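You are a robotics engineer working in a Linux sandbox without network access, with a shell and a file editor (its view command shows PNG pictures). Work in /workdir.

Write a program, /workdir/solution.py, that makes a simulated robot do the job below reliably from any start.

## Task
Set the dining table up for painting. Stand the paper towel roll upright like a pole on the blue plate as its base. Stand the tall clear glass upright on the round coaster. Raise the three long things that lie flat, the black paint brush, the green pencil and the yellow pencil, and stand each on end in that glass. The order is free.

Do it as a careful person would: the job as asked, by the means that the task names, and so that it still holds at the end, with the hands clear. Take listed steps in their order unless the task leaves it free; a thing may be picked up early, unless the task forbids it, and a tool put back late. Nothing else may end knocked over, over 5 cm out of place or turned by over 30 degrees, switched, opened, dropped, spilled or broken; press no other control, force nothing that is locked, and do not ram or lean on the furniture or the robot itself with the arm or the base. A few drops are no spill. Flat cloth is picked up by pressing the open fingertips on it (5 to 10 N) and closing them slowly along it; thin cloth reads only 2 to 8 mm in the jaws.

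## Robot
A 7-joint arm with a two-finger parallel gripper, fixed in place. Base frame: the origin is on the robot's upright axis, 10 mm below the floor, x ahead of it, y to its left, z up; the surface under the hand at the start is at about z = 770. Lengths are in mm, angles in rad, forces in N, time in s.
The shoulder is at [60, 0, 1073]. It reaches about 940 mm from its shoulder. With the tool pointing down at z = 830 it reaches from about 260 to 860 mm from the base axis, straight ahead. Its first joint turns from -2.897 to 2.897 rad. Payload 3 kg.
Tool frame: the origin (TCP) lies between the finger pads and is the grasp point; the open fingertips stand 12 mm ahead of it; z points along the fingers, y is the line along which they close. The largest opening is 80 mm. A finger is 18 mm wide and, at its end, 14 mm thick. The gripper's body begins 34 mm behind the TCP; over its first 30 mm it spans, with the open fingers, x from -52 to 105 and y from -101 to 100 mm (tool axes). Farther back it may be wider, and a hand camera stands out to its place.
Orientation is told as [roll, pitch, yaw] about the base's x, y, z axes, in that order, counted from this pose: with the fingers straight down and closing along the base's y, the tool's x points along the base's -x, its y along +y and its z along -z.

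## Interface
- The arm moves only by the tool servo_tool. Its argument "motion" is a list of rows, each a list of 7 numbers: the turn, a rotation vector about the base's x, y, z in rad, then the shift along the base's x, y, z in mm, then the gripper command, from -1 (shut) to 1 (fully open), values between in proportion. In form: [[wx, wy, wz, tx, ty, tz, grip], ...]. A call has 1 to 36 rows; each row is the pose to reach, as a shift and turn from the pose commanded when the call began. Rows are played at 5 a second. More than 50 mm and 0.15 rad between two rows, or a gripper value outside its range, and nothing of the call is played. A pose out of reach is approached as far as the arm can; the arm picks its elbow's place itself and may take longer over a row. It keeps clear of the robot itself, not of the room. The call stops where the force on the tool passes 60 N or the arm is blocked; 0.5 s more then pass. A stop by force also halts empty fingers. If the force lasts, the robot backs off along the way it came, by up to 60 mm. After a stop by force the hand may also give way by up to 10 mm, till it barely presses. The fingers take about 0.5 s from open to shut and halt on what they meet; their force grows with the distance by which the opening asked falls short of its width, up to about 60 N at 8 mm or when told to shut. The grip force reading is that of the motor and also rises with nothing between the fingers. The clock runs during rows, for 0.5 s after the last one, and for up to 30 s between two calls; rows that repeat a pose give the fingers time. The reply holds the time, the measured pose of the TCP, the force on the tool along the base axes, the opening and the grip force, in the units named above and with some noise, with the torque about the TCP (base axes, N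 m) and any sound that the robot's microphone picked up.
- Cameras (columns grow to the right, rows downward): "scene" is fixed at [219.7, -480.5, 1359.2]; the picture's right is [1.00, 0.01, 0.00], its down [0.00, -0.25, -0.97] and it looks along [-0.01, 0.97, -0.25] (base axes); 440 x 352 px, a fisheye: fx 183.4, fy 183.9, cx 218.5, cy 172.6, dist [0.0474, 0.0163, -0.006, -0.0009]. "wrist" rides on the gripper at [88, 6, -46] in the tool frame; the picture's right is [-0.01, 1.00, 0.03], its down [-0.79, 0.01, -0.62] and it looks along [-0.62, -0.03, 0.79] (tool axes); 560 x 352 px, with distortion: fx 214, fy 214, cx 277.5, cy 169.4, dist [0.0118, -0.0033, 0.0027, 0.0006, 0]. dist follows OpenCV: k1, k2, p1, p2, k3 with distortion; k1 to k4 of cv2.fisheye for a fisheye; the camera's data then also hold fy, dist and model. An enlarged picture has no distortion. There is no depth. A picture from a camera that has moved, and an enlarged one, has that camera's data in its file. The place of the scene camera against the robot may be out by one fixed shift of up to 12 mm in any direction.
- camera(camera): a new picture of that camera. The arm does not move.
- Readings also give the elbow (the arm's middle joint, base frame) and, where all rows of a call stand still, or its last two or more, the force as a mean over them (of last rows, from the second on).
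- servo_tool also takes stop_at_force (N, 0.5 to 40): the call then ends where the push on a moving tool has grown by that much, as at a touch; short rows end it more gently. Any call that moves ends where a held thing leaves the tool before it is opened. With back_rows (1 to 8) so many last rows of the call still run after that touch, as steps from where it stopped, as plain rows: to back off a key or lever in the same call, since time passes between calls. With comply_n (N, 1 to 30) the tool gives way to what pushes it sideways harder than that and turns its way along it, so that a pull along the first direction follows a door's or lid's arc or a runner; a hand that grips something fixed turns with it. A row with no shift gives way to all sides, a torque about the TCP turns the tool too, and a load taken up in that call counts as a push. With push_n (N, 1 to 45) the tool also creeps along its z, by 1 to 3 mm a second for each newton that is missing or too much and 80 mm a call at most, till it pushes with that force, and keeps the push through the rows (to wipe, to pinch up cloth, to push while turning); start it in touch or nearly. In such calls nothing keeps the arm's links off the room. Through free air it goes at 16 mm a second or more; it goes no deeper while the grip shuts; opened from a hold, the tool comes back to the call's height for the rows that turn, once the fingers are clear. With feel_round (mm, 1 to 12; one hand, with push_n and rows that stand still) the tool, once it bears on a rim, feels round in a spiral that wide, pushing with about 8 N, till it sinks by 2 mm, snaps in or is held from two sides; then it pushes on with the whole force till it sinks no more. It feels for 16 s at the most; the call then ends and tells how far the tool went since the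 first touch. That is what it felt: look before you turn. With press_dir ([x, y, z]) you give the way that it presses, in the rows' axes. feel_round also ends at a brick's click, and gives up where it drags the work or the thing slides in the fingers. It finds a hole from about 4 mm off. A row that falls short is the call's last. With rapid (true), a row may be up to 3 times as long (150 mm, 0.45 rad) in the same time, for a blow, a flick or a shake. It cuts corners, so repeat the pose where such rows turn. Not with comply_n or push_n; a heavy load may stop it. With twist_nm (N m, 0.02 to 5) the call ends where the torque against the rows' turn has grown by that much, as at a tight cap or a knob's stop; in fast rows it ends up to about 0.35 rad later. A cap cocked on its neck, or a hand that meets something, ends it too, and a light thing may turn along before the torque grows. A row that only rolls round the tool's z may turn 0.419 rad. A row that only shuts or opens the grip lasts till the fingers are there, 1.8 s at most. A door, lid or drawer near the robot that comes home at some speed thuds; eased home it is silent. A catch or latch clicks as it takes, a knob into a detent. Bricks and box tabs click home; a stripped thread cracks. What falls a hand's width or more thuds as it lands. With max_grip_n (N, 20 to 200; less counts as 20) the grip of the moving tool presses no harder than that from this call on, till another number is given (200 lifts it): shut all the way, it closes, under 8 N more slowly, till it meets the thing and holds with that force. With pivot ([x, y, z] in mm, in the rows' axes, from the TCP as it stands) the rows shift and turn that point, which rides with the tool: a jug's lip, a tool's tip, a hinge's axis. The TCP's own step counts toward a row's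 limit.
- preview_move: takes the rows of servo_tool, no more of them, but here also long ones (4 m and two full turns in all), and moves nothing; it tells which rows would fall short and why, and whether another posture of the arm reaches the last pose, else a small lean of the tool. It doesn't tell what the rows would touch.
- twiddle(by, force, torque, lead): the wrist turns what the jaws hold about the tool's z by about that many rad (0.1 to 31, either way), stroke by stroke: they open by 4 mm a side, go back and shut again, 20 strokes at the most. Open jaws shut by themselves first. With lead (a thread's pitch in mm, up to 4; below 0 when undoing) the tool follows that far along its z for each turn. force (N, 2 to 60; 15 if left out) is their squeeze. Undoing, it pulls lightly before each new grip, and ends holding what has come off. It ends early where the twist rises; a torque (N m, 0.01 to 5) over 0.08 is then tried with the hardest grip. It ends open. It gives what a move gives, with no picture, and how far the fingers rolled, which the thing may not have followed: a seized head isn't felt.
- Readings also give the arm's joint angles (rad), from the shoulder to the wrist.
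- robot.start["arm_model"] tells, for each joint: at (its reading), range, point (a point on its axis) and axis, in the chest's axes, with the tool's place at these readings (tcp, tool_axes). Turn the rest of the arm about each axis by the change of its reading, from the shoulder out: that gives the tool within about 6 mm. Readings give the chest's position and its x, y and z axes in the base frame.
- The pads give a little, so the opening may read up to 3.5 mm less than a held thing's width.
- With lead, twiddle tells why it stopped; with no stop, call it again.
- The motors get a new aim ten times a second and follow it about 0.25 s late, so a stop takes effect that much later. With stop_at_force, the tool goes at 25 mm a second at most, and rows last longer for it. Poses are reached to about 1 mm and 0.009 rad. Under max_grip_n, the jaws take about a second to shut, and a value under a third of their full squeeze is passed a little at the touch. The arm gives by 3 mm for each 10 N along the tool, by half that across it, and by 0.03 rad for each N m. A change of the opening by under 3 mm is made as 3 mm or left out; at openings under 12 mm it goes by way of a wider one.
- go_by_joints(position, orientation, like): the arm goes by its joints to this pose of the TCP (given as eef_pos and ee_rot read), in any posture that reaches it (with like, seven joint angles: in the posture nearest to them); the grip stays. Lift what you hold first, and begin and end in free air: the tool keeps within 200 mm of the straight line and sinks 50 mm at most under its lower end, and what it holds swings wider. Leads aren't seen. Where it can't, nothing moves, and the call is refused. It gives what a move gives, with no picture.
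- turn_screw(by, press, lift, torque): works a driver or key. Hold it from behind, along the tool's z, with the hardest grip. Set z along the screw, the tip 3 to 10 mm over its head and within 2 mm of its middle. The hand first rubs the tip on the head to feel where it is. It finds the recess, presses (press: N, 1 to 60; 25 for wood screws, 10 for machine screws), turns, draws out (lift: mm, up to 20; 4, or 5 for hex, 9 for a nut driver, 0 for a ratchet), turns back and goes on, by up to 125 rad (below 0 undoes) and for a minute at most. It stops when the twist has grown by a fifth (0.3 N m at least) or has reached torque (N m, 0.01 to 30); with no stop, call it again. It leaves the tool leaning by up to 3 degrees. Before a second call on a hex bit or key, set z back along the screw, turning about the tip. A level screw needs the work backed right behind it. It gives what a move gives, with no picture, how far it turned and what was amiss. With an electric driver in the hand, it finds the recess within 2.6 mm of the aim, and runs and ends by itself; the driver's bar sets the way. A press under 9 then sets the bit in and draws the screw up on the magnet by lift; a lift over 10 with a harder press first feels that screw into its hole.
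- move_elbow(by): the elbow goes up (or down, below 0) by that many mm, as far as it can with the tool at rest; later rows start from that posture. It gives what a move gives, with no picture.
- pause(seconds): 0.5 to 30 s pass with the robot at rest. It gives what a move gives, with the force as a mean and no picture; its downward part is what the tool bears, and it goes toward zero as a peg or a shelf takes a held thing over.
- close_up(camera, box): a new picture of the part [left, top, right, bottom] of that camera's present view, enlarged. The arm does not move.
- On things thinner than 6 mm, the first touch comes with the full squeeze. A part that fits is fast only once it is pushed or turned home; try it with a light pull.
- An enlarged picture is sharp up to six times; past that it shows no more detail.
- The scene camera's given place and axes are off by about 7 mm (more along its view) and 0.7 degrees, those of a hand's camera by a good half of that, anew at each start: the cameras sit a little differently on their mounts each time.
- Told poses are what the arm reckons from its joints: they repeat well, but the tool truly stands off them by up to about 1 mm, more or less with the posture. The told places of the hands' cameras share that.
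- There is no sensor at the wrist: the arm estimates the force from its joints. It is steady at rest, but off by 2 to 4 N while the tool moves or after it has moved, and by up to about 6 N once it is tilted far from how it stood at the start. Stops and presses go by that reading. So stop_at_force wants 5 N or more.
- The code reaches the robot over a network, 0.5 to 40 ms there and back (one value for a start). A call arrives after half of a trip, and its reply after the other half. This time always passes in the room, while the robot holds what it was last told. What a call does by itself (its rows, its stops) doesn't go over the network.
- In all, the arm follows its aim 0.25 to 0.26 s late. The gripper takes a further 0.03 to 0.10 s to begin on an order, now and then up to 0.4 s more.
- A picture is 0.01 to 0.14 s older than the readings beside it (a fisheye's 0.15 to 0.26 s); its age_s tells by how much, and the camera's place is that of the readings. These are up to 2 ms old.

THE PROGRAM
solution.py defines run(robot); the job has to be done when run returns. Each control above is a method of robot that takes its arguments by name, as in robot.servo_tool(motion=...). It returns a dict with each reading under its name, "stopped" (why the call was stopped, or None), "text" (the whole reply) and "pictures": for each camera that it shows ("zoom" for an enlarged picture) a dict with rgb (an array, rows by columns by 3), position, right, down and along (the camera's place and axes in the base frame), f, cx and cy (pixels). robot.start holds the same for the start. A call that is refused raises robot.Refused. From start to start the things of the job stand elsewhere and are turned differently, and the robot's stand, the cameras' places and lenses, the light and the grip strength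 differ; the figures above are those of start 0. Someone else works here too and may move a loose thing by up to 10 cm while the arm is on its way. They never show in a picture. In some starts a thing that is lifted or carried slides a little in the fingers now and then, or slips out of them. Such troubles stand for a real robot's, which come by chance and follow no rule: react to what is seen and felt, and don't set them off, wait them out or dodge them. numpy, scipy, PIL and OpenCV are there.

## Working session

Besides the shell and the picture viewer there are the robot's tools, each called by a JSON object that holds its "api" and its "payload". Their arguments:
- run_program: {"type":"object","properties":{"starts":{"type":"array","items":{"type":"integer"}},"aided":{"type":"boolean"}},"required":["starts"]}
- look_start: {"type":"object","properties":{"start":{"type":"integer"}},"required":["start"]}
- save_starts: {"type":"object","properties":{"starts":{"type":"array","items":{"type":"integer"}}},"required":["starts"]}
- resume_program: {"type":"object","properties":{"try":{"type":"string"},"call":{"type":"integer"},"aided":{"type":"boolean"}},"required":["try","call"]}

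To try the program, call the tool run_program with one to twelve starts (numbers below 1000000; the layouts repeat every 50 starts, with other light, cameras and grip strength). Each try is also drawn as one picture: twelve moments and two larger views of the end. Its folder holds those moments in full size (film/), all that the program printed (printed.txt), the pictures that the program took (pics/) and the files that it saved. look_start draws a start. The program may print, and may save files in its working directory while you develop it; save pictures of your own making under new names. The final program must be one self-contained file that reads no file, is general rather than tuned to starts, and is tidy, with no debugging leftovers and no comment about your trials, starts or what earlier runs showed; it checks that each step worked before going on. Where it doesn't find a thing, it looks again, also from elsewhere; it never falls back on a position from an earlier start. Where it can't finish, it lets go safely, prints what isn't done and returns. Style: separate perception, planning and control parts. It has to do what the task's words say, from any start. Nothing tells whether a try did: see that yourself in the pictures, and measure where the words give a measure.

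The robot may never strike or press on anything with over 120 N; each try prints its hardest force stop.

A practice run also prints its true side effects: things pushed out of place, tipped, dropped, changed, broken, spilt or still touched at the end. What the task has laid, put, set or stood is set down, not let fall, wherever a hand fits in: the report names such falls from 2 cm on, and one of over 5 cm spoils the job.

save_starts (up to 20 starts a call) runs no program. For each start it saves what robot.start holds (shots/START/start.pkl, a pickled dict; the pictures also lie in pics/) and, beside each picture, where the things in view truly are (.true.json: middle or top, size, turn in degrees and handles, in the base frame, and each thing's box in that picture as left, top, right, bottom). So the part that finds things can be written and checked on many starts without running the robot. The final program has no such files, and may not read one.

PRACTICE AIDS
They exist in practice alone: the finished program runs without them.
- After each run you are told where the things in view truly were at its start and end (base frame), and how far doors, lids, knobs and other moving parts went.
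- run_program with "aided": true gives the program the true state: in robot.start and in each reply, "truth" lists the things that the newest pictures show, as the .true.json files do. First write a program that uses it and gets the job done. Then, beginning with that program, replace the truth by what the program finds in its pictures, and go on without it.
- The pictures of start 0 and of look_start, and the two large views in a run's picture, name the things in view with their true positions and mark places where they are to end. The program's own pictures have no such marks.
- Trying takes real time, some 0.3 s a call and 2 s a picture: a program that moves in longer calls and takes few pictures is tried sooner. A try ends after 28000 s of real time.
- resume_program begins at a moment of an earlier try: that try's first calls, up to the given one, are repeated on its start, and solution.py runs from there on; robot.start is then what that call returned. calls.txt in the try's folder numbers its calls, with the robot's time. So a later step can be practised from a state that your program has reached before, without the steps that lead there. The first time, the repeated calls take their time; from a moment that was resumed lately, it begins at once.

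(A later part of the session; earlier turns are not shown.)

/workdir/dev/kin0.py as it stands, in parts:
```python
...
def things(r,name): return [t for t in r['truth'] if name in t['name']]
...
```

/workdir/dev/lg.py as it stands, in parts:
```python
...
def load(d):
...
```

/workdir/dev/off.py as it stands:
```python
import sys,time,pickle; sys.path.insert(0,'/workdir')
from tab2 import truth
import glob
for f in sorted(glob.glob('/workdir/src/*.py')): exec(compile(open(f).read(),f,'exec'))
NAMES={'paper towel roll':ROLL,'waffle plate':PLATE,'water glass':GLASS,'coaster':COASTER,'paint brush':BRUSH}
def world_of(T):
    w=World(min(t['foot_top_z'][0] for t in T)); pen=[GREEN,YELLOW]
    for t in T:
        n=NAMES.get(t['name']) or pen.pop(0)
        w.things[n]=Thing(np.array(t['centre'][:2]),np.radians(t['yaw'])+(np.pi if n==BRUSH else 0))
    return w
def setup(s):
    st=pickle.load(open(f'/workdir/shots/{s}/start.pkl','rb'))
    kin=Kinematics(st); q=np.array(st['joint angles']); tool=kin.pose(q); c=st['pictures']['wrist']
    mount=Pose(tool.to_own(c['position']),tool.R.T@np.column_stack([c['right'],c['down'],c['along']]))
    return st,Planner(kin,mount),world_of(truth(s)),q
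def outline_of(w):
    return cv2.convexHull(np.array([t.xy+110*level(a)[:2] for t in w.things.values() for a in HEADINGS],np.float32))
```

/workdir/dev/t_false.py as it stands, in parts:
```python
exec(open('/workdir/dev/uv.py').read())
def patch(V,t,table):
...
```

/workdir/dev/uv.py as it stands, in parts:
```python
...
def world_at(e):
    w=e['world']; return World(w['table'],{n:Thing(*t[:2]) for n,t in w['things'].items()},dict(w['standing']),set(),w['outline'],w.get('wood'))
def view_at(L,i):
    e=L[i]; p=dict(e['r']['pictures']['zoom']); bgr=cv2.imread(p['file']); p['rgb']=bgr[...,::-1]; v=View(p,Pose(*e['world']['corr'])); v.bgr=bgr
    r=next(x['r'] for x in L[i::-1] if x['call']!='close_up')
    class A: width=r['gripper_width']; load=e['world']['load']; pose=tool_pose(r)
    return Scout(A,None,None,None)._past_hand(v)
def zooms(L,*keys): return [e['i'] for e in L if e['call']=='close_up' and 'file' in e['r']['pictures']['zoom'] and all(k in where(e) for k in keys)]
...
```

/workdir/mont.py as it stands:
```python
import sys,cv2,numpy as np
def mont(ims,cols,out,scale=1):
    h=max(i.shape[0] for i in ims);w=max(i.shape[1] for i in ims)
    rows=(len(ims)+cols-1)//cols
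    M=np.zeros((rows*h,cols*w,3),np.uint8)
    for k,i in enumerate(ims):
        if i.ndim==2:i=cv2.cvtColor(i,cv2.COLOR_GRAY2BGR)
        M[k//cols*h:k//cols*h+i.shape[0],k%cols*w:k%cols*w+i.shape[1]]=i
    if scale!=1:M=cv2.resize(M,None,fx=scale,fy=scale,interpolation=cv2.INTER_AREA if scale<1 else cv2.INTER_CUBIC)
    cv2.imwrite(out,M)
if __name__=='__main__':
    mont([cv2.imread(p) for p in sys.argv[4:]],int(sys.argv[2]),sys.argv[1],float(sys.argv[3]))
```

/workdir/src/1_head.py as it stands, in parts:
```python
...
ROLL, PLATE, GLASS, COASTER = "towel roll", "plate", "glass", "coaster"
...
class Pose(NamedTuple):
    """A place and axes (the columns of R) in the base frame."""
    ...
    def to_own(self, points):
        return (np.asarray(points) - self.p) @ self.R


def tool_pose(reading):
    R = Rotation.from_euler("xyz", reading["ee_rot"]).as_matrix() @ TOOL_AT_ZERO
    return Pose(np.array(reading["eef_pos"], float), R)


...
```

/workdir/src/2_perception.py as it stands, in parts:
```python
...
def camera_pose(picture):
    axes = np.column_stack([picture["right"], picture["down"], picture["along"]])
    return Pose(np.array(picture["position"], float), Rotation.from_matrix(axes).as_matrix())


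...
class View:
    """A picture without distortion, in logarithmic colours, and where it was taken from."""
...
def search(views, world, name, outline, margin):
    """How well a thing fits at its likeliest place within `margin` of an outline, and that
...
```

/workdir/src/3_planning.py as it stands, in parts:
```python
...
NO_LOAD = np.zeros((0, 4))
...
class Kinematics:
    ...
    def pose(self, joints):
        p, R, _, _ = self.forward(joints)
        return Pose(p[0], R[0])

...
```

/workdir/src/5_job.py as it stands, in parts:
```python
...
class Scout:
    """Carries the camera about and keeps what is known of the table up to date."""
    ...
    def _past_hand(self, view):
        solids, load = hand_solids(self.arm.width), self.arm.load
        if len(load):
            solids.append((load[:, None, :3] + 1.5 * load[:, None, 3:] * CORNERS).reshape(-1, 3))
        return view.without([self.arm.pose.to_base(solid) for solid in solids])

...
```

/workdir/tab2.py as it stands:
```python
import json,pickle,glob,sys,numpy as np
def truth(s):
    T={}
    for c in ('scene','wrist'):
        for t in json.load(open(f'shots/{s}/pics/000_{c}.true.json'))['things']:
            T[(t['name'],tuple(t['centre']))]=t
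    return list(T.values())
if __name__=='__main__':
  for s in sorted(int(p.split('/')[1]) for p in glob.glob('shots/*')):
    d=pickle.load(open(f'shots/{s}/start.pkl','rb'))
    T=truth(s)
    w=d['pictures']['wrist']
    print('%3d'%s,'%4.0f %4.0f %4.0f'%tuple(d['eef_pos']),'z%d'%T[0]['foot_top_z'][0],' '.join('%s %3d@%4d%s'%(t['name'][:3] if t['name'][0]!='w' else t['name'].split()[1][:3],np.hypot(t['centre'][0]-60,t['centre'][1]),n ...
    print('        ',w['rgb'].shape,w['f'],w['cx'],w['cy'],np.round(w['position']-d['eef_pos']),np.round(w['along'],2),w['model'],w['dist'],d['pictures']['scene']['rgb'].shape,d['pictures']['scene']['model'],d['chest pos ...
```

```bash
cd /workdir && sed -n 1,330p src/3_planning.py
```

```text
# ======================================================================================
# Planning
# ======================================================================================

HEADROOM = 800.0        # the arm stays this near the table top, under the lamp
HEADINGS = np.arange(24) * np.pi / 12
NO_LOAD = np.zeros((0, 4))
OPENING = {ROLL: 76.0, GLASS: 80.0, BRUSH: 72.0, GREEN: 26.0, YELLOW: 26.0}
# The brush is held so high that the fingers stay over the tops of the pencils in the glass.
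HOLD_FROM_MIDDLE = {BRUSH: 78.0, GREEN: 68.0, YELLOW: 68.0}
STICK_TILTS = (0.1, 0.3, 0.5, 0.7)
STICK_HOVER = 60.0
CLEARANCE = 15.0        # under the carried roll or glass: a drop from there doesn't topple it
LOW = 30.0              # they are carried over lower things and round taller ones
# For tilts of the hand: how deep under the top of the roll or glass the TCP can be, and how far
# short of its axis.
COLUMN_HOLDS = {ROLL: [(0.0, 16, 0), (0.35, 12, 0), (0.6, 7, 0), (1.0, -6, 12)],
                GLASS: [(0.0, 20, 0), (0.35, 17, 0), (0.6, 11, 0), (0.8, 7, 0), (1.0, 14, 8)]}
FIRM_TILTS = {ROLL: (0.0, 0.15, 0.3, 0.42), GLASS: (0.1, 0.3, 0.45, 0.6)}
SHALLOW_TILTS = {ROLL: (0.52, 0.6), GLASS: (0.8, 1.0)}


class Kinematics:
    """Forward and inverse kinematics of the arm, for many postures at once."""

    def __init__(self, start):
        model = start["arm_model"]
        chest, origin = np.array(start["chest axes"]).T, np.array(start["chest position"])
        self.zero = np.array(model["at"])
        self.low, self.high = np.array(model["range"]).T
        self.low[1] = max(self.low[1], -1.0)     # the elbow stays off the mast behind it
        self.low[3] = max(self.low[3], 0.55)     # and is never quite stretched
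        self.high[3] = min(self.high[3], 2.82)   # or quite folded
        self.points = np.array(model["point"]) @ chest.T + origin
        axes = np.array(model["axis"]) @ chest.T
        self.axes = axes / np.linalg.norm(axes, axis=1, keepdims=True)
        self.tcp = chest @ np.array(model["tcp"]) + origin
        self.tool = Rotation.from_matrix(chest @ np.array(model["tool_axes"]).T).as_matrix()
        self.skew = np.array([np.cross(np.eye(3), axis) for axis in self.axes])

    def forward(self, joints):
        """TCPs, tool axes, and a point on and the direction of each joint's axis."""
        angles = (np.atleast_2d(joints) - self.zero)[:, :, None, None]
        R, t = np.tile(np.eye(3), (len(angles), 1, 1)), np.zeros((len(angles), 3))
        points, axes = [], []
        for i, K in enumerate(self.skew):
            points.append(R @ self.points[i] + t)
            axes.append(R @ self.axes[i])
            R = R @ (np.eye(3) + np.sin(angles[:, i]) * K + (1 - np.cos(angles[:, i])) * (K @ K))
            t = points[-1] - R @ self.points[i]
        return R @ self.tcp + t, R @ self.tool, np.stack(points, 1), np.stack(axes, 1)

    def pose(self, joints):
        p, R, _, _ = self.forward(joints)
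        return Pose(p[0], R[0])

    def inverse(self, p, R, joints, rounds, relax=0):
        """Postures for the poses, from the seeds `joints`, and whether they reach them.
        In the first `relax` rounds the spare freedom moves towards an easy posture."""
        q = np.array(np.atleast_2d(joints), float)
        for done in range(rounds + 1):
            tcp, tool, points, axes = self.forward(q)
            error = np.concatenate([(p - tcp) / 500, turn_between(tool, R)], 1)
            if done == rounds:
                break
            Jt = np.concatenate([np.cross(axes, tcp[:, None] - points) / 500, axes], 2)
            J = Jt.transpose(0, 2, 1)
            pull = np.zeros_like(q)
            if done < relax:
                pull = np.clip(0.03 / (q - self.low) ** 2 - 0.03 / (self.high - q) ** 2, -.3, .3)
                pull[:, 2] -= 0.3 * q[:, 2]
            wanted = error[..., None] - J @ pull[..., None]
            step = pull + (Jt @ np.linalg.solve(J @ Jt + 5e-4 * np.eye(6), wanted))[..., 0]
            step *= 0.4 / np.maximum(np.abs(step).max(1, keepdims=True), 0.4)
            q = np.clip(q + step, self.low + 0.07, self.high - 0.07)
        return q, np.linalg.norm(error, axis=1) < 2e-3

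    def strain(self, q):
        """How awkward postures are."""
        margin = np.minimum(q - self.low, self.high - q)
        return ((0.12 / np.maximum(margin, 0.02)).sum(-1)
                + 0.3 * np.abs(q[..., 2]) + 0.1 * np.abs(q[..., 4]))


def hand_balls(opening):
    """Balls (x, y, z, radius in the tool frame) that fill out the hand and the wrist."""
    balls = [(0, y, -53, 20) for y in np.linspace(-84, 84, 7)]
    balls += [(0, y, -80, 29) for y in np.linspace(-76, 76, 5)]
    for side in (-1, 1):
        balls += [(0, side * (opening / 2 + 7), 3, 10), (0, side * (opening / 2 + 17), -22, 12),
                  (-8, side * 90, -44, 12), (8, side * 90, -44, 12),
                  (-41, side * 12, -57, 15), (-41, side * 12, -74, 15), (0, side * 65, -118, 28)]
    balls += [(93, 0, -61, 25), (55, 0, -82, 13)]
    balls += [(0, 0, -130, 48), (0, 0, -180, 50), (0, 0, -228, 50)]
    return np.array(balls, float)


def stick_balls(name, pose):
    """Balls that fill out a stick with that pose."""
    radius = HEIGHT[name] / 2
    along = np.linspace(-1, 1, 17) * (LENGTH[name] / 2 - radius)
    rows = [0 * along]
    if name == BRUSH:
        rows += [side * (np.interp(along, *BRUSH_OUTLINE.T) - radius) for side in (-1, 1)]
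    centres = np.vstack([np.column_stack([along, across, 0 * along]) for across in rows])
    return np.column_stack([pose.to_base(centres), np.full(len(centres), radius)])


class Obstacles:
    """The room round the arm: the table top, the headroom and upright columns for the things.
    A tall thing that has not been found yet may stand anywhere."""

    def __init__(self, world, without=()):
        self.table, self.ceiling = world.table, world.table + HEADROOM
        self.floor = world.table + max(HEIGHT[name] * (name not in world.things)
                                       for name in (ROLL, GLASS))
        columns = [(SHOULDER[0], SHOULDER[1], 110.0, SHOULDER[2] + 60)]
        for name, thing in world.things.items():
            if name in without:
                continue
            top = world.top_of(name)
            if name == BRUSH:
                columns += [(*(top + s * level(thing.heading))[:2],
                             np.interp(s, *BRUSH_OUTLINE.T) + 2, top[2])
                            for s in np.linspace(-100, 100, 13)]
            elif name in PENCILS:
                columns += [(*(top + s * level(thing.heading))[:2], 5.0, top[2])
                            for s in np.linspace(-82, 82, 15)]
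            else:
                columns.append((*top[:2], RADIUS[name] + 1, top[2] + 4 * (name == PLATE)))
            if name == GLASS:
                floor = world.foot_of(GLASS)[2] + GLASS_FLOOR
                columns += [(*thing.xy, SPREAD[stick], floor + LENGTH[stick])
                            for stick in world.standing]
        self.columns = np.array(columns)

    def gap_to_things(self, centres, radii, columns=None):
        """Least gap of each set of balls (sets x balls x 3)."""
        x, y, radius, top = (self.columns if columns is None else columns).T
        across = np.hypot(centres[..., 0, None] - x, centres[..., 1, None] - y) - radius
        above = centres[..., 2, None] - top
        gaps = (np.hypot(np.maximum(across, 0), np.maximum(above, 0))
                + np.minimum(np.maximum(across, above), 0))
        return (gaps.min(-1) - radii).min(-1)

    def gap_to_room(self, centres, radii):
        z = centres[..., 2]
        return (np.minimum(z - self.floor, self.ceiling - z) - radii).min(-1)

    def hand_gap(self, p, R, balls, near_table=False):
        centres = balls[:, :3] @ np.swapaxes(R, -1, -2) + p[:, None]
        gap = self.gap_to_things(centres, balls[:, 3])
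        return gap if near_table else np.minimum(gap, self.gap_to_room(centres, balls[:, 3]))

    def arm_gap(self, points, axes):
        elbow, wrist, along, across = points[:, 3], points[:, 5], axes[:, 4], axes[:, 5]
        centres = np.stack([elbow, wrist - 290 * along, wrist - 200 * along,
                            wrist - 110 * along + 55 * across, wrist + 70 * across, wrist], 1)
        radii = np.array([105.0, 80.0, 75.0, 60.0, 62.0, 62.0])
        gap = self.gap_to_room(centres, radii)
        if len(self.columns) > 1:
            gap = np.minimum(gap, self.gap_to_things(centres, radii, self.columns[1:]))
        return gap

    def _sideways(self, places, radius):
        """Gaps of an upright column at some places to all the others, and their heights."""
        x, y, other, top = self.columns.T
        return np.hypot(places[:, :1] - x, places[:, 1:] - y) - other - radius, top - self.table

    def column_gap(self, places, radius, taller_than=0.0):
        gaps, heights = self._sideways(places, radius)
        return gaps[:, heights > taller_than].min()

    def hurdles(self, places, radius):
        """How much a carried column has to rise at some places to get over the low things."""
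        gaps, heights = self._sideways(places, radius)
        slopes = heights + 3.0 - 1.5 * np.maximum(gaps - 15.0, 0.0)
        return slopes.max(1, where=heights < LOW, initial=0.0)

    def hidden(self, eye, targets):
        """For each target, whether a thing stands between it and the eye."""
        rays = targets[:, None] + np.linspace(0.1, 1, 16)[:, None] * (eye - targets)[:, None]
        return self.gap_to_things(rays, 0.0) < 0


@dataclass
class Move:
    """Straight legs through `poses`; `joints` is the posture at the first of them."""
    poses: list
    cost: float = 0.0
    heading: float = 0.0
    tilt: float = 0.0
    side: int = 0
    back: float = 0.0
    joints: np.ndarray = None


def crowding(gap, roomy=35.0):
    """Cost of passing something by the gap."""
    return np.where(gap < 3.0, np.inf, 4.0 * np.clip(1 - gap / roomy, 0, 1) ** 2)


def stacked(poses):
    return np.array([pose.p for pose in poses]), np.array([pose.R for pose in poses])


def stick_grasp(table, middle, heading, tilt, back):
    """The hand astride a lying stick, `back` from its middle, the fingertips on the table."""
    rise = 12.0 * np.cos(tilt) + 9.0 * np.sin(tilt)
    return Pose(at_height(middle, table + rise) - back * level(heading), hand_axes(heading, tilt))


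def held_stick(name, tilt, back):
    """A grasped stick in the tool frame; its own x runs along it, away from the fingers."""
    tool = stick_grasp(0.0, (0.0, 0.0), 0.0, tilt, back)
    return Pose(tool.to_own(HEIGHT[name] / 2 * UP), tool.R.T)


def held_column(name, tilt, side):
    """The middle of the grasped roll's or glass's top, in the tool frame."""
    tilts, depths, shorts = np.transpose(COLUMN_HOLDS[name])
    return np.array([np.interp(tilt, tilts, shorts), -48.5 * side,
                     np.interp(tilt, tilts, depths)]) @ hand_axes(0.0, tilt)


def column_grasp(name, top, heading, tilt, side):
    """The hand on the roll's wall, one finger in its core, or across the glass's rim."""
    R = hand_axes(heading, tilt)
    return Pose(top - R @ held_column(name, tilt, side), R)


class Planner:
    """Chooses grasps, viewpoints and ways that the arm reaches without touching anything."""

    def __init__(self, kinematics, camera_mount):
        self.kin = kinematics
        self.mount = camera_mount
        self.random = np.random.default_rng(0)

    # ---- judging moves -------------------------------------------------------------------

    def ranked(self, moves, obstacles, balls, near=(), near_table=False):
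        """The moves that can be made, with their postures, the cheapest first."""
        if not moves:
            return []
        stages = [stacked([move.poses[k] for move in moves]) for k in range(len(moves[0].poses))]
        gap = np.min([obstacles.hand_gap(p, R, balls, near_table) for p, R in stages], 0)
        cost = np.array([move.cost for move in moves]) + crowding(gap)
        p, R = stages[-1]
        in_reach = np.linalg.norm(p - 210 * R[:, :, 2] - SHOULDER, axis=1) < 810
        seeds = np.array([(0, 0.3, 0, 1.8, q5, 0.9, q7)
                          for q5 in (-1.3, 0, 1.3) for q7 in (-2.6, 0.8)])
        owner = np.repeat(np.flatnonzero(in_reach & np.isfinite(cost)), len(seeds))
        if not len(owner):
            return []
        q = np.tile(seeds, (len(owner) // len(seeds), 1))
        q[:, 0] = [bearing(place) for place in p[owner]]
        worst = np.zeros(len(q))
        for k, (p, R) in enumerate(reversed(stages)):
            q, reached = self.kin.inverse(p[owner], R[owner], q, *((8, 0) if k else (36, 26)))
            _, _, points, axes = self.kin.forward(q)
            here = self.kin.strain(q) + crowding(obstacles.arm_gap(points, axes))
            worst = np.maximum(worst, np.where(reached, here, np.inf))
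        total = cost[owner] + worst
        for posture in near:
            total += 0.12 * np.abs(q - posture).max(1)
        best = {}
        for i in np.argsort(total):
            if np.isfinite(total[i]) and owner[i] not in best:
                best[owner[i]] = replace(moves[owner[i]], cost=float(total[i]), joints=q[i])
        return list(best.values())

    def tracked(self, joints, poses, obstacles):
        """Posture after straight legs through the poses, or None if the arm can't follow."""
        q = np.atleast_2d(joints)
        for pose in steps_along(poses, 40.0, 0.2):
            q, reached = self.kin.inverse(pose.p, pose.R, q, 6)
            _, _, points, axes = self.kin.forward(q)
            if not reached[0] or obstacles.arm_gap(points, axes)[0] < 0:
                return None
        return q[0]

    # ---- ways through free air -----------------------------------------------------------

    def _gaps(self, postures, obstacles, balls):
        p, R, points, axes = self.kin.forward(postures)
        return np.minimum(obstacles.hand_gap(p, R, balls), obstacles.arm_gap(points, axes))

    def _detours(self, joints):
        """Postures above the given one, and with the arm drawn in."""
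        pose = self.kin.pose(joints)
        inwards = np.sign(480 - distance(pose.p, SHOULDER)) * level(bearing(pose.p))
        places = np.array([pose.p + up * UP + back * inwards for up, back in
                           ((40, 0), (100, 0), (180, 40), (60, 120), (280, 120))])
        q, _ = self.kin.inverse(places, pose.R, np.tile(joints, (len(places), 1)), 10)
        folded = np.array([bearing(pose.p), -0.2, 0, 2.0, 0, 1.2, joints[6]])
        return [*q, folded, np.concatenate([folded[:4], joints[4:]]),
                joints - [0, 0.3, 0, 0.2, 0, 0, 0]]

    def way(self, start, goal, obstacles, balls):
        """Postures that lead from start to goal, joined by straight lines in joint space."""
        nodes = np.array([start, goal, *self._detours(start), *self._detours(goal)])
        for margin, extra in ((50.0, 0), (35.0, 18), (20.0, 0), (8.0, 18)):
            scattered = nodes[:extra] + self.random.normal(0, 0.3, (extra, 7))
            nodes = np.vstack([nodes, scattered])
            nodes[2:] = np.clip(nodes[2:], self.kin.low + 0.1, self.kin.high - 0.1)
            path = self._shortest(nodes, margin, obstacles, balls)
            if path:
                return [q for a, b in zip(path, path[1:])
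                        for q in self._short_hops(nodes[a], nodes[b])]
        return None

    def _shortest(self, nodes, margin, obstacles, balls):
        """Numbers of the nodes on the shortest way from node 0 to node 1 that keeps the margin
        (or, near those two, the gap that they have)."""
        at_node = self._gaps(nodes, obstacles, balls)
        usable = {1, *np.flatnonzero(at_node > margin)}
        needed = np.minimum(margin, at_node - 3)
        queue = [(0.0, [0])]
        while queue:
            length, path = heapq.heappop(queue)
            here = path[-1]
            if len(path) > 1:
                if here not in usable:
                    continue
                before = path[-2]
                count = int(np.abs(nodes[here] - nodes[before]).max() / 0.03) + 3
                gaps = self._gaps(np.linspace(nodes[before], nodes[here], count), obstacles, balls)
                if (gaps < np.interp(np.linspace(0, 1, count), [0, 0.4, 0.6, 1],
                                     [needed[before], margin, margin, needed[here]])).any():
```

```bash
cd /workdir && grep "roll_is_lifted" runs/*/dbg.txt | sed 's/runs.//; s/dbg.txt//; s/search towel roll<roll_is_lifted//' | awk '$2>0.05' | head -30; ls runs | awk -F_ '{print $1}' | uniq -c | tr '\n' ';'; cat dev/lg.py; df -h /workdir | tail -1
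```

```text
038_start495/:68  0.08 (772.5 -175.0 h0)
042_start507/:125  0.24 (617.9 -310.0 h0)
042_start507/:129  0.22 (616.9 -310.0 h0)
042_start507/:133  0.24 (618.0 -310.1 h0)
042_start507/:137  0.24 (617.6 -310.1 h0)
042_start507/:141  0.16 (616.2 -309.1 h0)
044_start525/:77  0.28 (672.2 -254.2 h0)
044_start525/:81  0.32 (672.2 -254.2 h0)
044_start525/:85  0.31 (672.2 -254.2 h0)
044_start525/:89  0.28 (672.2 -254.4 h0)
044_start525/:93  0.29 (672.2 -253.9 h0)
044_start525/:97  0.28 (672.2 -254.4 h0)
      1 002;      1 005;      1 006;      1 007;      1 008;      1 009;      2 011;     12 012;     10 013;      4 014;      4 015;      1 016;      1 017;      1 018;      1 019;      1 020;      4 021;     12 022;      1 023;      1 024;      1 025;      1 026;      1 027;      1 028;      1 029;      1 030;     12 031;      1 032;      1 033;      1 034;      1 035;      1 036;     12 037;     12 038;     12 039;      1 040;      6 041;      8 042;      1 043;     12 044;exec(open('/workdir/dev/off.py').read())
import os
def load(d):
    L=pickle.load(open(d+'/log.pkl','rb')); fs=sorted(glob.glob(d+'/pics/*.png'),key=lambda f:(int(os.path.basename(f).split('_')[0]),f))
    k=0
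    for i,e in enumerate(L):
        e['i']=i
        for c in sorted(e['r']['pictures']):
            if k<len(fs):
                assert c in fs[k],(c,fs[k]); e['r']['pictures'][c]['file']=fs[k]
            k+=1
    return L
def where(e): return '/'.join(a+(':'+b[:3] if b else '') for a,b in e['stack'] if a not in('run','_play','__init__','g','work','attempt','achieve','_carefully','aimed_at','_close_up','<listcomp>','<genexpr>'))
/dev/vda        252G  5.7G   76G   8% /
```

```bash
cd /workdir && for d in runs/03[2-6]*; do echo "== $d"; ls $d | tr '\n' ' '; echo; head -c 500 $d/printed.txt; ls $d/pics | grep png | tr '\n' ' ' | cut -c1-300; echo; done; ls -t dev/*.py | head -30 | tr '\n' ' '; sed -n 330,350p src/3_planning.py
```

```text
== runs/032_start474
calls.txt film film.png pics printed.txt solution.py x_0_s.png x_0_w.png x_1_s.png x_1_w.png x_2_s.png x_2_w.png 
0 [ 669. -398. 1042.] [0.4, -1.7, 1.5] [0.24, -0.07, -0.02] 67.6
1 [ 669. -398. 1100.] [-0.6, 0.9, -5.2] [-0.03, 0.03, 0.02] 67.6
2 [ 669. -398. 1140.] [-0.3, 0.0, -7.5] [-0.01, 0.04, -0.01] 79.8
087_wrist.png 088_zoom.png 091_wrist.png 092_zoom.png 097_wrist.png 098_zoom.png 

== runs/033_start474
calls.txt film film.png pics printed.txt solution.py x_0_w.png x_1_w.png x_2_w.png x_3_w.png 
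0 [ 669. -398. 1042.] [0.4, -1.7, 1.5] 67.6 (0.82, -6, [706.0, -355.0])
1 [ 664. -393. 1056.] [-0.9, -0.6, -5.8] 67.6 (0.82, -6, [696.0, -336.0])
2 [ 668. -398. 1042.] [-0.9, 1.4, 0.1] 67.6 (0.7, 0, [699.0, -364.0])
3 [ 668. -398. 1059.] [-2.4, 2.2, -2.3] 67.6 (0.86, 0, [699.0, -363.0])
087_zoom.png 088_zoom.png 091_zoom.png 092_zoom.png 097_zoom.png 098_zoom.png 101_zoom.png 102_zoom.png 

== runs/034_start474
calls.txt film film.png pics printed.txt solution.py 
  lifted? 0.58 [-2. -2.]
  lifted? 0.0 [-107. -107.]
True 10.505735378605378
0.0 1 55.5
  lifted? 0.28 [-11.  -2.]
  touch 5.194524103720596
  lifted? 0.0 [ 4. -3.]
0.0 -1 55.1
  lifted? 0.34 [-11.   0.]
  touch 2.4945241037205506
  lifted? 0.0 [-107. -107.]
0.15 1 56.6
  lifted? 0.25 [11.  3.]
  touch -0.7197616105652287
  lifted? 0.0 [-5.  9.]
0.3 -1 55.5
  lifted? 0.39 [-12.   0.]
  touch 1.5659526751492194
  lifted? 0.0 [-107. -107.]
0.42 -1 53.6
  lifted? 0.38 [-12.   0.]
  touch 1.39452410087_zoom.png 092_zoom.png 097_zoom.png 099_zoom.png 103_zoom.png 107_zoom.png 115_zoom.png 120_zoom.png 123_zoom.png 128_zoom.png 136_zoom.png 140_zoom.png 144_zoom.png 148_zoom.png 154_zoom.png 158_zoom.png 161_zoom.png 166_zoom.png 171_zoom.png 176_zoom.png 179_zoom.png 183_zoom.png 191_zoom.png 1

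== runs/035_start473
calls.txt film film.png pics printed.txt solution.py 
touch 1.142127895010617 72.1
touch 3.7079970511691727 49.7
['green pencil', 'yellow pencil', 'brush']
172_zoom.png 174_zoom.png 177_zoom.png 185_zoom.png 202_zoom.png 204_zoom.png 

== runs/036_start470
calls.txt film film.png pics printed.txt solution.py 
touch 0.8431855749869328 72.2
touch 0.753104755094796 49.5
['green pencil', 'yellow pencil', 'brush']
202_zoom.png 204_zoom.png 207_zoom.png 216_zoom.png 231_zoom.png 233_zoom.png 

dev/droop.py dev/rec.py dev/uv.py dev/final_candidate.py dev/mock.py dev/resume.py dev/t_false.py dev/t_sticks.py dev/e8.py dev/outl.py dev/pic.py dev/ends.py dev/ed.py dev/e7.py dev/e6.py dev/lg.py dev/show.py dev/t_mock.py dev/t_plan.py dev/off.py dev/t_survey.py dev/t_local.py dev/vw.py dev/e5.py dev/t_cal.py dev/aided.py dev/d1.py dev/inhand.py dev/lay.py dev/e4.py                                      [needed[before], margin, margin, needed[here]])).any():
                    continue
            if here == 1:
                return path
            usable.discard(here)
            for other in usable:
                hop = 0.7 + np.linalg.norm(nodes[other] - nodes[here])
                heapq.heappush(queue, (length + hop, path + [other]))
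        return None

    def _short_hops(self, a, b):
        """Cuts a joint move into hops in which the TCP keeps near the straight line."""
        p = self.kin.forward(np.linspace(a, b, 15))[0]
        bulge = np.linalg.norm(p - np.linspace(p[0], p[-1], 15), axis=1).max()
        if bulge < 160 and p[:, 2].min() > min(p[0, 2], p[-1, 2]) - 35:
            return [b]
        return self._short_hops(a, (a + b) / 2) + self._short_hops((a + b) / 2, b)

    # ---- bare places ---------------------------------------------------------------------

    def _bare_places(self, world, obstacles, room, length=0.0):
```

```bash
cd /workdir && cat runs/034_start474/printed.txt; tail -50 runs/034_start474/solution.py; ls runs/034_start474/pics | grep png | tr '\n' ' '; cat runs/034_start474/pics/087_zoom.json; cat dev/off.py | head -30
```

```text
  lifted? 0.58 [-2. -2.]
  lifted? 0.0 [-107. -107.]
True 10.505735378605378
0.0 1 55.5
  lifted? 0.28 [-11.  -2.]
  touch 5.194524103720596
  lifted? 0.0 [ 4. -3.]
0.0 -1 55.1
  lifted? 0.34 [-11.   0.]
  touch 2.4945241037205506
  lifted? 0.0 [-107. -107.]
0.15 1 56.6
  lifted? 0.25 [11.  3.]
  touch -0.7197616105652287
  lifted? 0.0 [-5.  9.]
0.3 -1 55.5
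  lifted? 0.39 [-12.   0.]
  touch 1.5659526751492194
  lifted? 0.0 [-107. -107.]
0.42 -1 53.6
  lifted? 0.38 [-12.   0.]
  touch 1.3945241037206415
  lifted? 0.0 [-107. -107.]
0.6 1 58.9
  lifted? 0.43 [12.  0.]
  touch 3.5
  lifted? 0.05 [11. -4.]
    def undone(self):
        """What does not stand where it should, after a new look at everything."""
        scout, put_in = self.scout, list(self.world.standing)
        done = {name for name in BASE_OF if attempt(scout.stands_on_base, name)}
        done |= attempt(scout.seen_in_glass, put_in) or set()
        done |= {name for name in put_in
                 if name not in done and attempt(scout.stands_in_glass, name)}
        return [name for name in (ROLL, GLASS, *STICKS) if name not in done]

    def work(self):
        """Does the job and returns the things that it could not bring to their places."""
        todo = [ROLL, GLASS, *STICKS]
        attempt(self.scout.survey)
        if self.world.outline is None:
            return todo
        if set(RADIUS) <= set(self.world.things):
            for name in STICKS:
                any(self._carefully(self.make_room, name) for _ in range(TRIES))
        while todo and self.rounds_left:
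            self.rounds_left -= 1
            for name in todo:
                self.achieve(name)
            todo = self.undone()
        return todo


def run(robot):
    undone = Job(robot).work()
    print("Not in place: " + ", ".join(undone) if undone else "The table is set up for painting.")

import pickle,base64
def restored(robot):
    st,w=pickle.loads(base64.b64decode('gASViQ0AAAAAAAB9lCiMB3N0b3BwZWSUTowFY2xvY2uURwAAAAAAAAAAjAdlZWZfcG9zlF2UKEdAdNMzMzMzM0dAdgszMzMzM0dAkWWZmZmZmmWMBmVlX3JvdJRdlChHv2BiTdLxqfxHAAAAAAAAAABHv2BiTdLxqfxljA1jb250YWN0X2ZvcmNllF2UKEcAAAAAAAAAAEcAAAAAAAAAAEcAAAAAAAAAAGWMCWZ0X3RvcnF1ZZRdlChHAAAAAAAAAABHAAAAAAAAAABHAAAAAAAAAABljA1ncmlwcGVyX3dpZHRolEdAVAzMzMzMzYwMZmluZ2VyX2ZvcmNllEcAAAAAAAAAAIwMam9pbnQgYW5nbGVzlF2UKEc/7MSbpeNT+Ee/1ZFocrAgxUc/iJN0vGp++kdAAo9cKPXCj0c/aJN0vGp++kc/8pN0vGp++kc/7RaHKwIMSmWMBWVsYm93lF2UKEdARYzMzMzMzUfANBmZmZmZmkdAldhmZmZmZmWMDmNoZXN0IHBvc2l0aW9ulF2UKEe/uZmZmZmZmkc/uZmZmZmZmkdAkMRmZmZmZmWMCmNoZXN0IGF4ZXOUXZQoXZQoRz/wAAAAAAAARwAAAAAAAAAARwAAAAAAAAAAZV2UKEcAAAAAAAAAAEc/8AAAAAAAAEcAAAAAAAAAAGVdlChHAAAAAAAAAABHAAAAAAAAAABHP/AAAAAAAABlZYwIcGljdHVyZXOUfZQojAVzY2VuZZR9lCiMCHBvc2l0aW9ulIwWbnVtcHkuX2NvcmUubXVsdGlhcnJheZSMDF9yZWNvbnN0cnVjdJSTlIwFbnVtcHmUjAduZGFycmF5lJOUSwCFlEMBYpSHlFKUKEsBSwOFlGggjAVkdHlwZZSTlIwCZjiUiYiHlFKUKEsDjAE8lE5OTkr/////Sv////9LAHSUYolDGDMzMzMzM1BAzczMzMyEfsCamZmZmYWXQJR0lGKMBXJpZ2h0lGgfaCJLAIWUaCSHlFKUKEsBSwOFlGgsiUMY9UpZhjjW4z94eqUsQxzpvwAAAAAAAAAAlHSUYowEZG93bpRoH2giSwCFlGgkh5RSlChLAUsDhZRoLIlDGHgLJCh+jNG/CyQofoy5y7+WQ4ts5/vtv5R0lGKMBWFsb25nlGgfaCJLAIWUaCSHlFKUKEsBSwOFlGgsiUMYK/aX3ZOH5z+gibDh6ZXiP807TtGRXNa/lHSUYowBZpRHQGfpmZmZmZqMAmN4lEdAbKZmZmZmZowCY3mUR0BlPMzMzMzNjAJmeZRHQGf5mZmZmZqMBGRpc3SUaB9oIksAhZRoJIeUUpQoSwFLBIWUaCyJQyBaZDvfT42XP5zEILByaJE/2/l+arx0g7/8qfHSTWJAv5R0lGKMBW1vZGVslIwHZmlzaGV5ZZSMBWFnZV9zlEc/x++dsi0OVnWMBXdyaXN0lH2UKIwIcG9zaXRpb26UaB9oIksAhZRoJIeUUpQoSwFLA4WUaCyJQxhmZmZmZhZuQGZmZmZm9nVAAAAAAAA0kkCUdJRijAVyaWdodJRoH2giSwCFlGgkh5RSlChLAUsDhZRoLIlDGNXnaiv2l60/klz+Q/rt7z+x4emVsgyhv5R0lGKMBGRvd26UaB9oIksAhZRoJIeUUpQoSwFLA4WUaCyJQxih+DHmriXqP7wFEhQ/xpy/WYY41sVt4j+UdJRijAVhbG9uZ5RoH2giSwCFlGgkh5RSlChLAUsDhZRoLIlDGAmKH2PuWuI/YOXQItv5rr/67evAOSPqv5R0lGJoRkdAb7mZmZmZmowCY3iUR0BwzMzMzMzNjAJjeZRHQGcpmZmZmZqMAmZ5lEdAb7zMzMzMzYwEZGlzdJRoH2giSwCFlGgkh5RSlChLAUsFhZRoLIlDKC9uowG8BXK//Knx0k1icL8tQxzr4jYqvy1DHOviNho/AAAAAAAAAACUdJRijAVtb2RlbJSMBnJhZGlhbJSMBWFnZV9zlEc/o3S8an7523V1jAlhc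m1fbW9kZWyUfZQojAJhdJRdlChHP+zDTBqKxcFHv9WXeFcpsoFHP4iobXHzYmNHQAKOyVv/BFdHP3Bsyi22G7BHP/KQjD8+A3FHP+0aisXBP9FljAVyYW5nZZRdlChdlChHwAbmEoOQQtlHQAbmEoOQQtllXZQoR7/7pWV/tpmFRz/7pWV/tpmFZV2UKEfABuYSg5BC2UdABuYSg5BC2WVdlChHP7rO7g88s+VHQAhLgn+hoM9lXZQoR8AG5hKDkELZR0AG5hKDkELZZV2UKEe/4m5Dqnm7rkdACP49HMEA52VdlChHwA0ukk8ifQNHQACdkrf+CK9lZYwFcG9pbnSUXZQoXZQoR0BOAAAAAAAARwAAAAAAAAAARwAAAAAAAAAAZV2UKEdATgAAAAAAAEcAAAAAAAAAAEcAAAAAAAAAAGVdlChHwBRmZmZmZmZHwFR5mZmZmZpHQHKjMzMzMzNlXZQoR0BFTMzMzMzNR8A0TMzMzMzNR0B0WAAAAAAAZV2UKEdAcXAAAAAAAEdAcbZmZmZmZkdAbvAAAAAAAGVdlChHQHFwAAAAAABHQHG2ZmZmZmZHQG7wAAAAAABlXZQoR0B00ZmZmZmaR0B2CzMzMzMzR0BhjMzMzMzNZWWMBGF4aXOUXZQoXZQoRwAAAAAAAAAARwAAAAAAAAAARz/wAAAAAAAAZV2UKEe/6QsPJ7sv7Ec/4+uFHrhR7EcAAAAAAAAAAGVdlChHv8phfBvaURpHv9CVGCqZML5HP+4x+KCQLeBlXZQoR7/pRGc4HX2/Rz/jo24uscQzR79wYk3S8an8ZV2UKEc/4gnUlRgqmUc/5yBbwBo240e/2ZmZmZmZmmVdlChHv+k8NhE0BOpHP+OtQsPJ7sxHvzo24uscQy1lXZQoR78zqSowVTJhR79Nfb9If8uSR7/wAAAAAAAAZWWMBnNsaWRlc5RdlCiJiYmJiYmJZYwDdGNwlF2UKEdAdNGZmZmZmkdAdgmZmZmZmkdARDMzMzMzM2WMCXRvb2xfYXhlc5RdlChdlChHv/AAAAAAAABHP1BiTdLxqfxHPzOpKjBVMmFlXZQoRz9QYk3S8an8Rz/wAAAAAAAAR79Nfb9If8uSZV2UKEe/M6kqMFUyYUe/TX2/SH/Lkke/8AAAAAAAAGVldXV9lCiMBXRhYmxllGgdjAZzY2FsYXKUk5RoKYwCZjiUiYiHlFKUKEsDaC1OTk5K/////0r/////SwB0lGJDCEoovwPYqIdAlIaUUpSMBnRoaW5nc5R9lCiMCnRvd2VsIHJvbGyUaB9oIksAhZRoJIeUUpQoSwFLAoWUaCyJQxDG9EYer/aFQI/VUbKAu3bAlHSUYkcAAAAAAAAAAIaUjAVnbGFzc5RoH2giSwCFlGgkh5RSlChLAUsChZRoLIlDEAAAOexN64tAAABgoqSfa0CUdJRiRwAAAAAAAAAAhpSMBXBsYXRllGgfaCJLAIWUaCSHlFKUKEsBSwKFlGgsiUMQAACAfvz3hUAAQHpzc7l2wJR0lGJHAAAAAAAAAACGlIwHY29hc3RlcpRoH2giSwCFlGgkh5RSlChLAUsChZRoLIlDEAAAVmMWoYVAAACQo2QtXECUdJRiRwAAAAAAAAAAhpSMDGdyZWVuIHBlbmNpbJRoH2giSwCFlGgkh5RSlChLAUsChZRoLIlDELpPaofXDYVAu3TXm5VdckCUdJRiaKporUMIC/EuVe3i/T+UhpRSlIaUjA15ZWxsb3cgcGVuY2lslGgfaCJLAIWUaCSHlFKUKEsBSwKFlGgsiUMQ9vO5tv4DgUCN3chhzEReQJR0lGJoqmitQwgFk71tg230P5SGlFKUhpSMBWJydXNolGgfaCJLAIWUaCSHlFKUKEsBSwKFlGgsiUMQQZz3jCovd0BbF8aoUCprwJR0lGJoqmitQwiH9kjXMV31P5SGlFKUhpR1jAhzdGFuZGluZ5R9lIwHb3V0bGluZZRoH2giSwCFlGgkh5RSlChLAUsRSwFLAoeUaCmMAmY0lImIh5RSlChLA2gtTk5OSv////9K/////0sAdJRiiUOI4AiMRP0TDEPm/4tE5/u2Q02KiUTaDOhDURR9RJ4EMEQgEWtEDgQuRHL9xkMffgZEpfevQ58EiUOf86VD/faywx7zpUOL9tfDi/KmQxh7AMTp+KpD+f0OxB9+O0RMCCnE5gNiRPGNL8TkhWxEBw8sxImHdEShjyfEH8qERIAM8MMdCodE6AfPw5R0lGKMBHdvb2SUaB9oIksAhZRoJIeUUpQoSwFLA4WUaP6JQwxYJ69Ac6CpQJS9oUCUdJRijARjb3JylGgfaCJLAIWUaCSHlFKUKEsBSwOFlGgsiUMYZXs8SUar6b8MFaXbV04MQClwKkOf2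Oi/lHSUYmgfaCJLAIWUaCSHlFKUKEsBSwNLA4aUaCyJQ0j+UQMRzP/vP00nZ7HXxXs/TlNeYSvhXj+nvUU43L57v97i5enC/+8/Mw2tITXQbL8oLBiy90Rfv8E+mjRAtWw/xJWbTe//7z+UdJRihpSMBGxvYWSUaB9oIksAhZRoJIeUUpQoSwFLAEsEhpRoLIlDAJR0lGKMBHRpbHSUTnWGlC4=')); st['pictures']['wrist']['rgb']=np.zeros((352,560,3),np.uint8)
    class R:
        start=st
        def __getattr__(s,n): return getattr(robot,n)
    j=Job(R()); j.arm.__init__(robot,j.planner); W=j.world
    W.table=w['table']; W.things={n:Thing(*t[:2]) for n,t in w['things'].items()}; W.standing=w['standing']; W.outline=w['outline']; W.wood=w.get('wood'); j.scout.eyes.correction=Pose(*w['corr'])
    return j
_s=search
def search(*a):
    r=_s(*a)
    if a[-1]==12.: print('  lifted?',round(r[0],2),np.round(r[1].xy-a[3]))
    return r
def run(robot):
    j=restored(robot); a=j.arm; W=j.world
    j._leave_core(); j._withdraw(); print(j.scout.stands_on_base(ROLL),W.off_base(ROLL))
    for tilt,side in ((0.,1),(0.,-1),(.15,1),(.3,-1),(.42,-1),(.6,1)):
        pick=j.planner.column_moves(W,ROLL,W.things[ROLL],[(tilt,side)],65.,[a.joints])[0]
        j._take_column(ROLL,pick); print(tilt,side,a.width); h=a.aim; a.move(h.raised(30)); j.scout.roll_is_lifted(30.); print('  touch',a.touch_down(h,8.)); j._release(ROLL); j._withdraw(); j.scout.locate(ROLL)
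087_zoom.png 092_zoom.png 097_zoom.png 099_zoom.png 103_zoom.png 107_zoom.png 115_zoom.png 120_zoom.png 123_zoom.png 128_zoom.png 136_zoom.png 140_zoom.png 144_zoom.png 148_zoom.png 154_zoom.png 158_zoom.png 161_zoom.png 166_zoom.png 171_zoom.png 176_zoom.png 179_zoom.png 183_zoom.png 191_zoom.png 195_zoom.png 199_zoom.png 205_zoom.png 213_zoom.png 217_zoom.png {"position": [715.6, -441.3, 1153.8], "right": [-0.7344, -0.6774, -0.0419], "down": [-0.6708, 0.7153, 0.1957], "along": [-0.1026, 0.1718, -0.9797], "f": 247.7, "cx": 296.4, "cy": 184.1, "age_s": 0.045}import sys,time,pickle; sys.path.insert(0,'/workdir')
from tab2 import truth
import glob
for f in sorted(glob.glob('/workdir/src/*.py')): exec(compile(open(f).read(),f,'exec'))
NAMES={'paper towel roll':ROLL,'waffle plate':PLATE,'water glass':GLASS,'coaster':COASTER,'paint brush':BRUSH}
def world_of(T):
    w=World(min(t['foot_top_z'][0] for t in T)); pen=[GREEN,YELLOW]
    for t in T:
        n=NAMES.get(t['name']) or pen.pop(0)
        w.things[n]=Thing(np.array(t['centre'][:2]),np.radians(t['yaw'])+(np.pi if n==BRUSH else 0))
    return w
def setup(s):
    st=pickle.load(open(f'/workdir/shots/{s}/start.pkl','rb'))
    kin=Kinematics(st); q=np.array(st['joint angles']); tool=kin.pose(q); c=st['pictures']['wrist']
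    mount=Pose(tool.to_own(c['position']),tool.R.T@np.column_stack([c['right'],c['down'],c['along']]))
    return st,Planner(kin,mount),world_of(truth(s)),q
def outline_of(w):
    return cv2.convexHull(np.array([t.xy+110*level(a)[:2] for t in w.things.values() for a in HEADINGS],np.float32))
```

```bash
cd /workdir && export OMP_NUM_THREADS=1 OPENBLAS_NUM_THREADS=1 && cat > dev/e9.py <<'EOF'
exec(open('/workdir/dev/uv.py').read())
import json
L=load('runs/031_start474'); e=[x for x in L if x['world'] and x['i']<=85][-1]; W=world_at(e); corr=Pose(*e['world']['corr'])
st=L[0]['r']; tool=tool_pose(st); cam=camera_pose(st['pictures']['wrist']); mount=Pose(tool.to_own(cam.p),tool.R.T@cam.R)
def fits(v,W):
    o=[]
    for by,m in ((0,14),(30,14)):
        l=replace(W,table=W.table+by); f,t=search([v],l,ROLL,l.things[ROLL].xy,m); o.append('%.2f %s'%(f,np.round(t.xy-W.things[ROLL].xy)))
    return o
for k,n in enumerate([87,92,107,115,128,136,148,154,166,171,183,191,205,213]):
    p=json.load(open('runs/034_start474/pics/%03d_zoom.json'%n)); p['rgb']=cv2.imread('runs/034_start474/pics/%03d_zoom.png'%n)[...,::-1]
    v=View(p,corr); R=v.told.R@mount.R.T
    class A: width=(68. if k%2 or k==0 else 55.); load=NO_LOAD; pose=Pose(v.told.p-R@mount.p,R)
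    v=Scout(A,None,None,None)._past_hand(v)
    print(n,'hang' if k%2==0 else 'free',np.round(A.pose.p),fits(v,W))
for d in sorted(glob.glob('runs/044*')+glob.glob('runs/039*')):
    L=load(d)
    for i in zooms(L,'roll_is_lifted')[:2]: print(d,i,fits(view_at(L,i),world_at(L[i])))
EOF
python dev/e9.py
```

```text
87 hang [ 669. -398. 1069.] ['0.00 [-109. -109.]', '0.00 [-109. -109.]']
92 free [ 669. -397. 1072.] ['0.00 [-109. -109.]', '0.00 [-109. -109.]']
107 hang [ 664. -396. 1063.] ['0.00 [-109. -109.]', '0.00 [-109. -109.]']
115 free [ 664. -396. 1069.] ['0.00 [-109. -109.]', '0.00 [-109. -109.]']
128 hang [ 654. -337. 1064.] ['0.00 [ 1. -7.]', '0.00 [-5.  4.]']
136 free [ 653. -337. 1066.] ['0.00 [ 1. -9.]', '0.00 [ 6. 12.]']
148 hang [ 737. -338. 1066.] ['0.00 [-109. -109.]', '0.00 [ 3. 12.]']
154 free [ 737. -338. 1066.] ['0.00 [-109. -109.]', '0.00 [ 0. 14.]']
166 hang [ 648. -350. 1067.] ['0.00 [-109. -109.]', '0.00 [ 9. -9.]']
171 free [ 648. -351. 1069.] ['0.00 [-109. -109.]', '0.00 [-109. -109.]']
183 hang [ 647. -350. 1070.] ['0.00 [-109. -109.]', '0.00 [-109. -109.]']
191 free [ 646. -349. 1070.] ['0.00 [-109. -109.]', '0.00 [-109. -109.]']
205 hang [ 739. -351. 1076.] ['0.00 [-109. -109.]', '0.00 [-109. -109.]']
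213 free [ 740. -350. 1079.] ['0.00 [-109. -109.]', '0.00 [-109. -109.]']
runs/039_start498 78 ['0.79 [-1. -7.]', '0.00 [-109. -109.]']
runs/039_start498 98 ['0.80 [-2. -2.]', '0.00 [-109. -109.]']
runs/039_start499 96 ['0.76 [-1. -3.]', '0.00 [-109. -109.]']
runs/039_start500 81 ['0.84 [-1.  1.]', '0.00 [-109. -109.]']
runs/039_start501 75 ['0.85 [-2.  0.]', '0.00 [-109. -109.]']
runs/039_start502 78 ['0.76 [-2. -3.]', '0.00 [-9.  4.]']
runs/039_start503 71 ['0.78 [-1.  0.]', '0.00 [-109. -109.]']
runs/039_start504 69 ['0.71 [-2. -2.]', '0.00 [-109. -109.]']
runs/039_start505 93 ['0.88 [-2. -2.]', '0.00 [-109. -109.]']
runs/039_start506 76 ['0.90 [-4. -3.]', '0.00 [-109. -109.]']
runs/039_start506 97 ['0.88 [-5. -2.]', '0.00 [1. 9.]']
runs/039_start507 92 ['0.84 [-2. -1.]', '0.00 [-1.  8.]']
runs/039_start508 87 ['0.85 [-1. -4.]', '0.00 [-109. -109.]']
runs/039_start509 78 ['0.89 [ 3. -5.]', '0.00 [-109. -109.]']
runs/044_start518 74 ['0.86 [-3. -4.]', '0.00 [-5.  8.]']
runs/044_start519 69 ['0.67 [ 0. -2.]', '0.00 [-109. -109.]']
runs/044_start520 73 ['0.83 [-2. -2.]', '0.00 [-109. -109.]']
runs/044_start521 77 ['0.79 [-3. -2.]', '0.00 [-109. -109.]']
runs/044_start522 70 ['0.81 [-1. -1.]', '0.00 [-109. -109.]']
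runs/044_start523 76 ['0.18 [  3. -13.]', '0.00 [-109. -109.]']
runs/044_start523 104 ['0.51 [  0. -14.]', '0.00 [-109. -109.]']
runs/044_start524 83 ['0.78 [-1. -3.]', '0.00 [-7.  8.]']
runs/044_start525 77 ['0.86 [-3. -1.]', '0.28 [13.  2.]']
runs/044_start525 81 ['0.87 [-3. -1.]', '0.32 [13.  2.]']
runs/044_start526 96 ['0.84 [-2. -2.]', '0.00 [-109. -109.]']
runs/044_start527 81 ['0.83 [-0. -4.]', '0.00 [-10.   8.]']
runs/044_start528 69 ['0.84 [-3. -5.]', '0.00 [-8.  5.]']
runs/044_start529 87 ['0.84 [-1. -1.]', '0.00 [-109. -109.]']
runs/044_start529 107 ['0.75 [-2.  1.]', '0.00 [11.  8.]']
```

```bash
cd /workdir && export OMP_NUM_THREADS=1 OPENBLAS_NUM_THREADS=1 && sed -i 's/^def fits/print(W.things[ROLL],W.table); W.things[ROLL]=Thing(np.array([699.,-363.]))\ndef fits/; s/^for d in sorted(glob.glob(.runs.044.*$/for d in []:/' dev/e9.py && python dev/e9.py
```

```text
Thing(xy=array([ 710.99399798, -453.42144019]), heading=0.0) 757.1054758962794
87 hang [ 669. -398. 1069.] ['0.23 [ 2. 13.]', '0.59 [ 1. -2.]']
92 free [ 669. -397. 1072.] ['0.88 [-1.  1.]', '0.00 [-109. -109.]']
107 hang [ 664. -396. 1063.] ['0.00 [-109. -109.]', '0.16 [-12.  -1.]']
115 free [ 664. -396. 1069.] ['0.85 [-7.  3.]', '0.00 [ 3. -1.]']
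128 hang [ 654. -337. 1064.] ['0.00 [-109. -109.]', '0.15 [-14.   0.]']
136 free [ 653. -337. 1066.] ['0.83 [-7. -1.]', '0.00 [-109. -109.]']
148 hang [ 737. -338. 1066.] ['0.00 [-109. -109.]', '0.31 [10.  3.]']
154 free [ 737. -338. 1066.] ['0.82 [-1. -0.]', '0.00 [-10.  10.]']
166 hang [ 648. -350. 1067.] ['0.47 [ 4. 13.]', '0.30 [-13.   2.]']
171 free [ 648. -351. 1069.] ['0.83 [-7. -1.]', '0.00 [-109. -109.]']
183 hang [ 647. -350. 1070.] ['0.75 [ 3. 12.]', '0.23 [-13.   5.]']
191 free [ 646. -349. 1070.] ['0.81 [-7. -1.]', '0.00 [-109. -109.]']
205 hang [ 739. -351. 1076.] ['0.75 [-12.   3.]', '0.37 [ 6. -0.]']
213 free [ 740. -350. 1079.] ['0.86 [-2. -1.]', '0.30 [ 7. -4.]']
```

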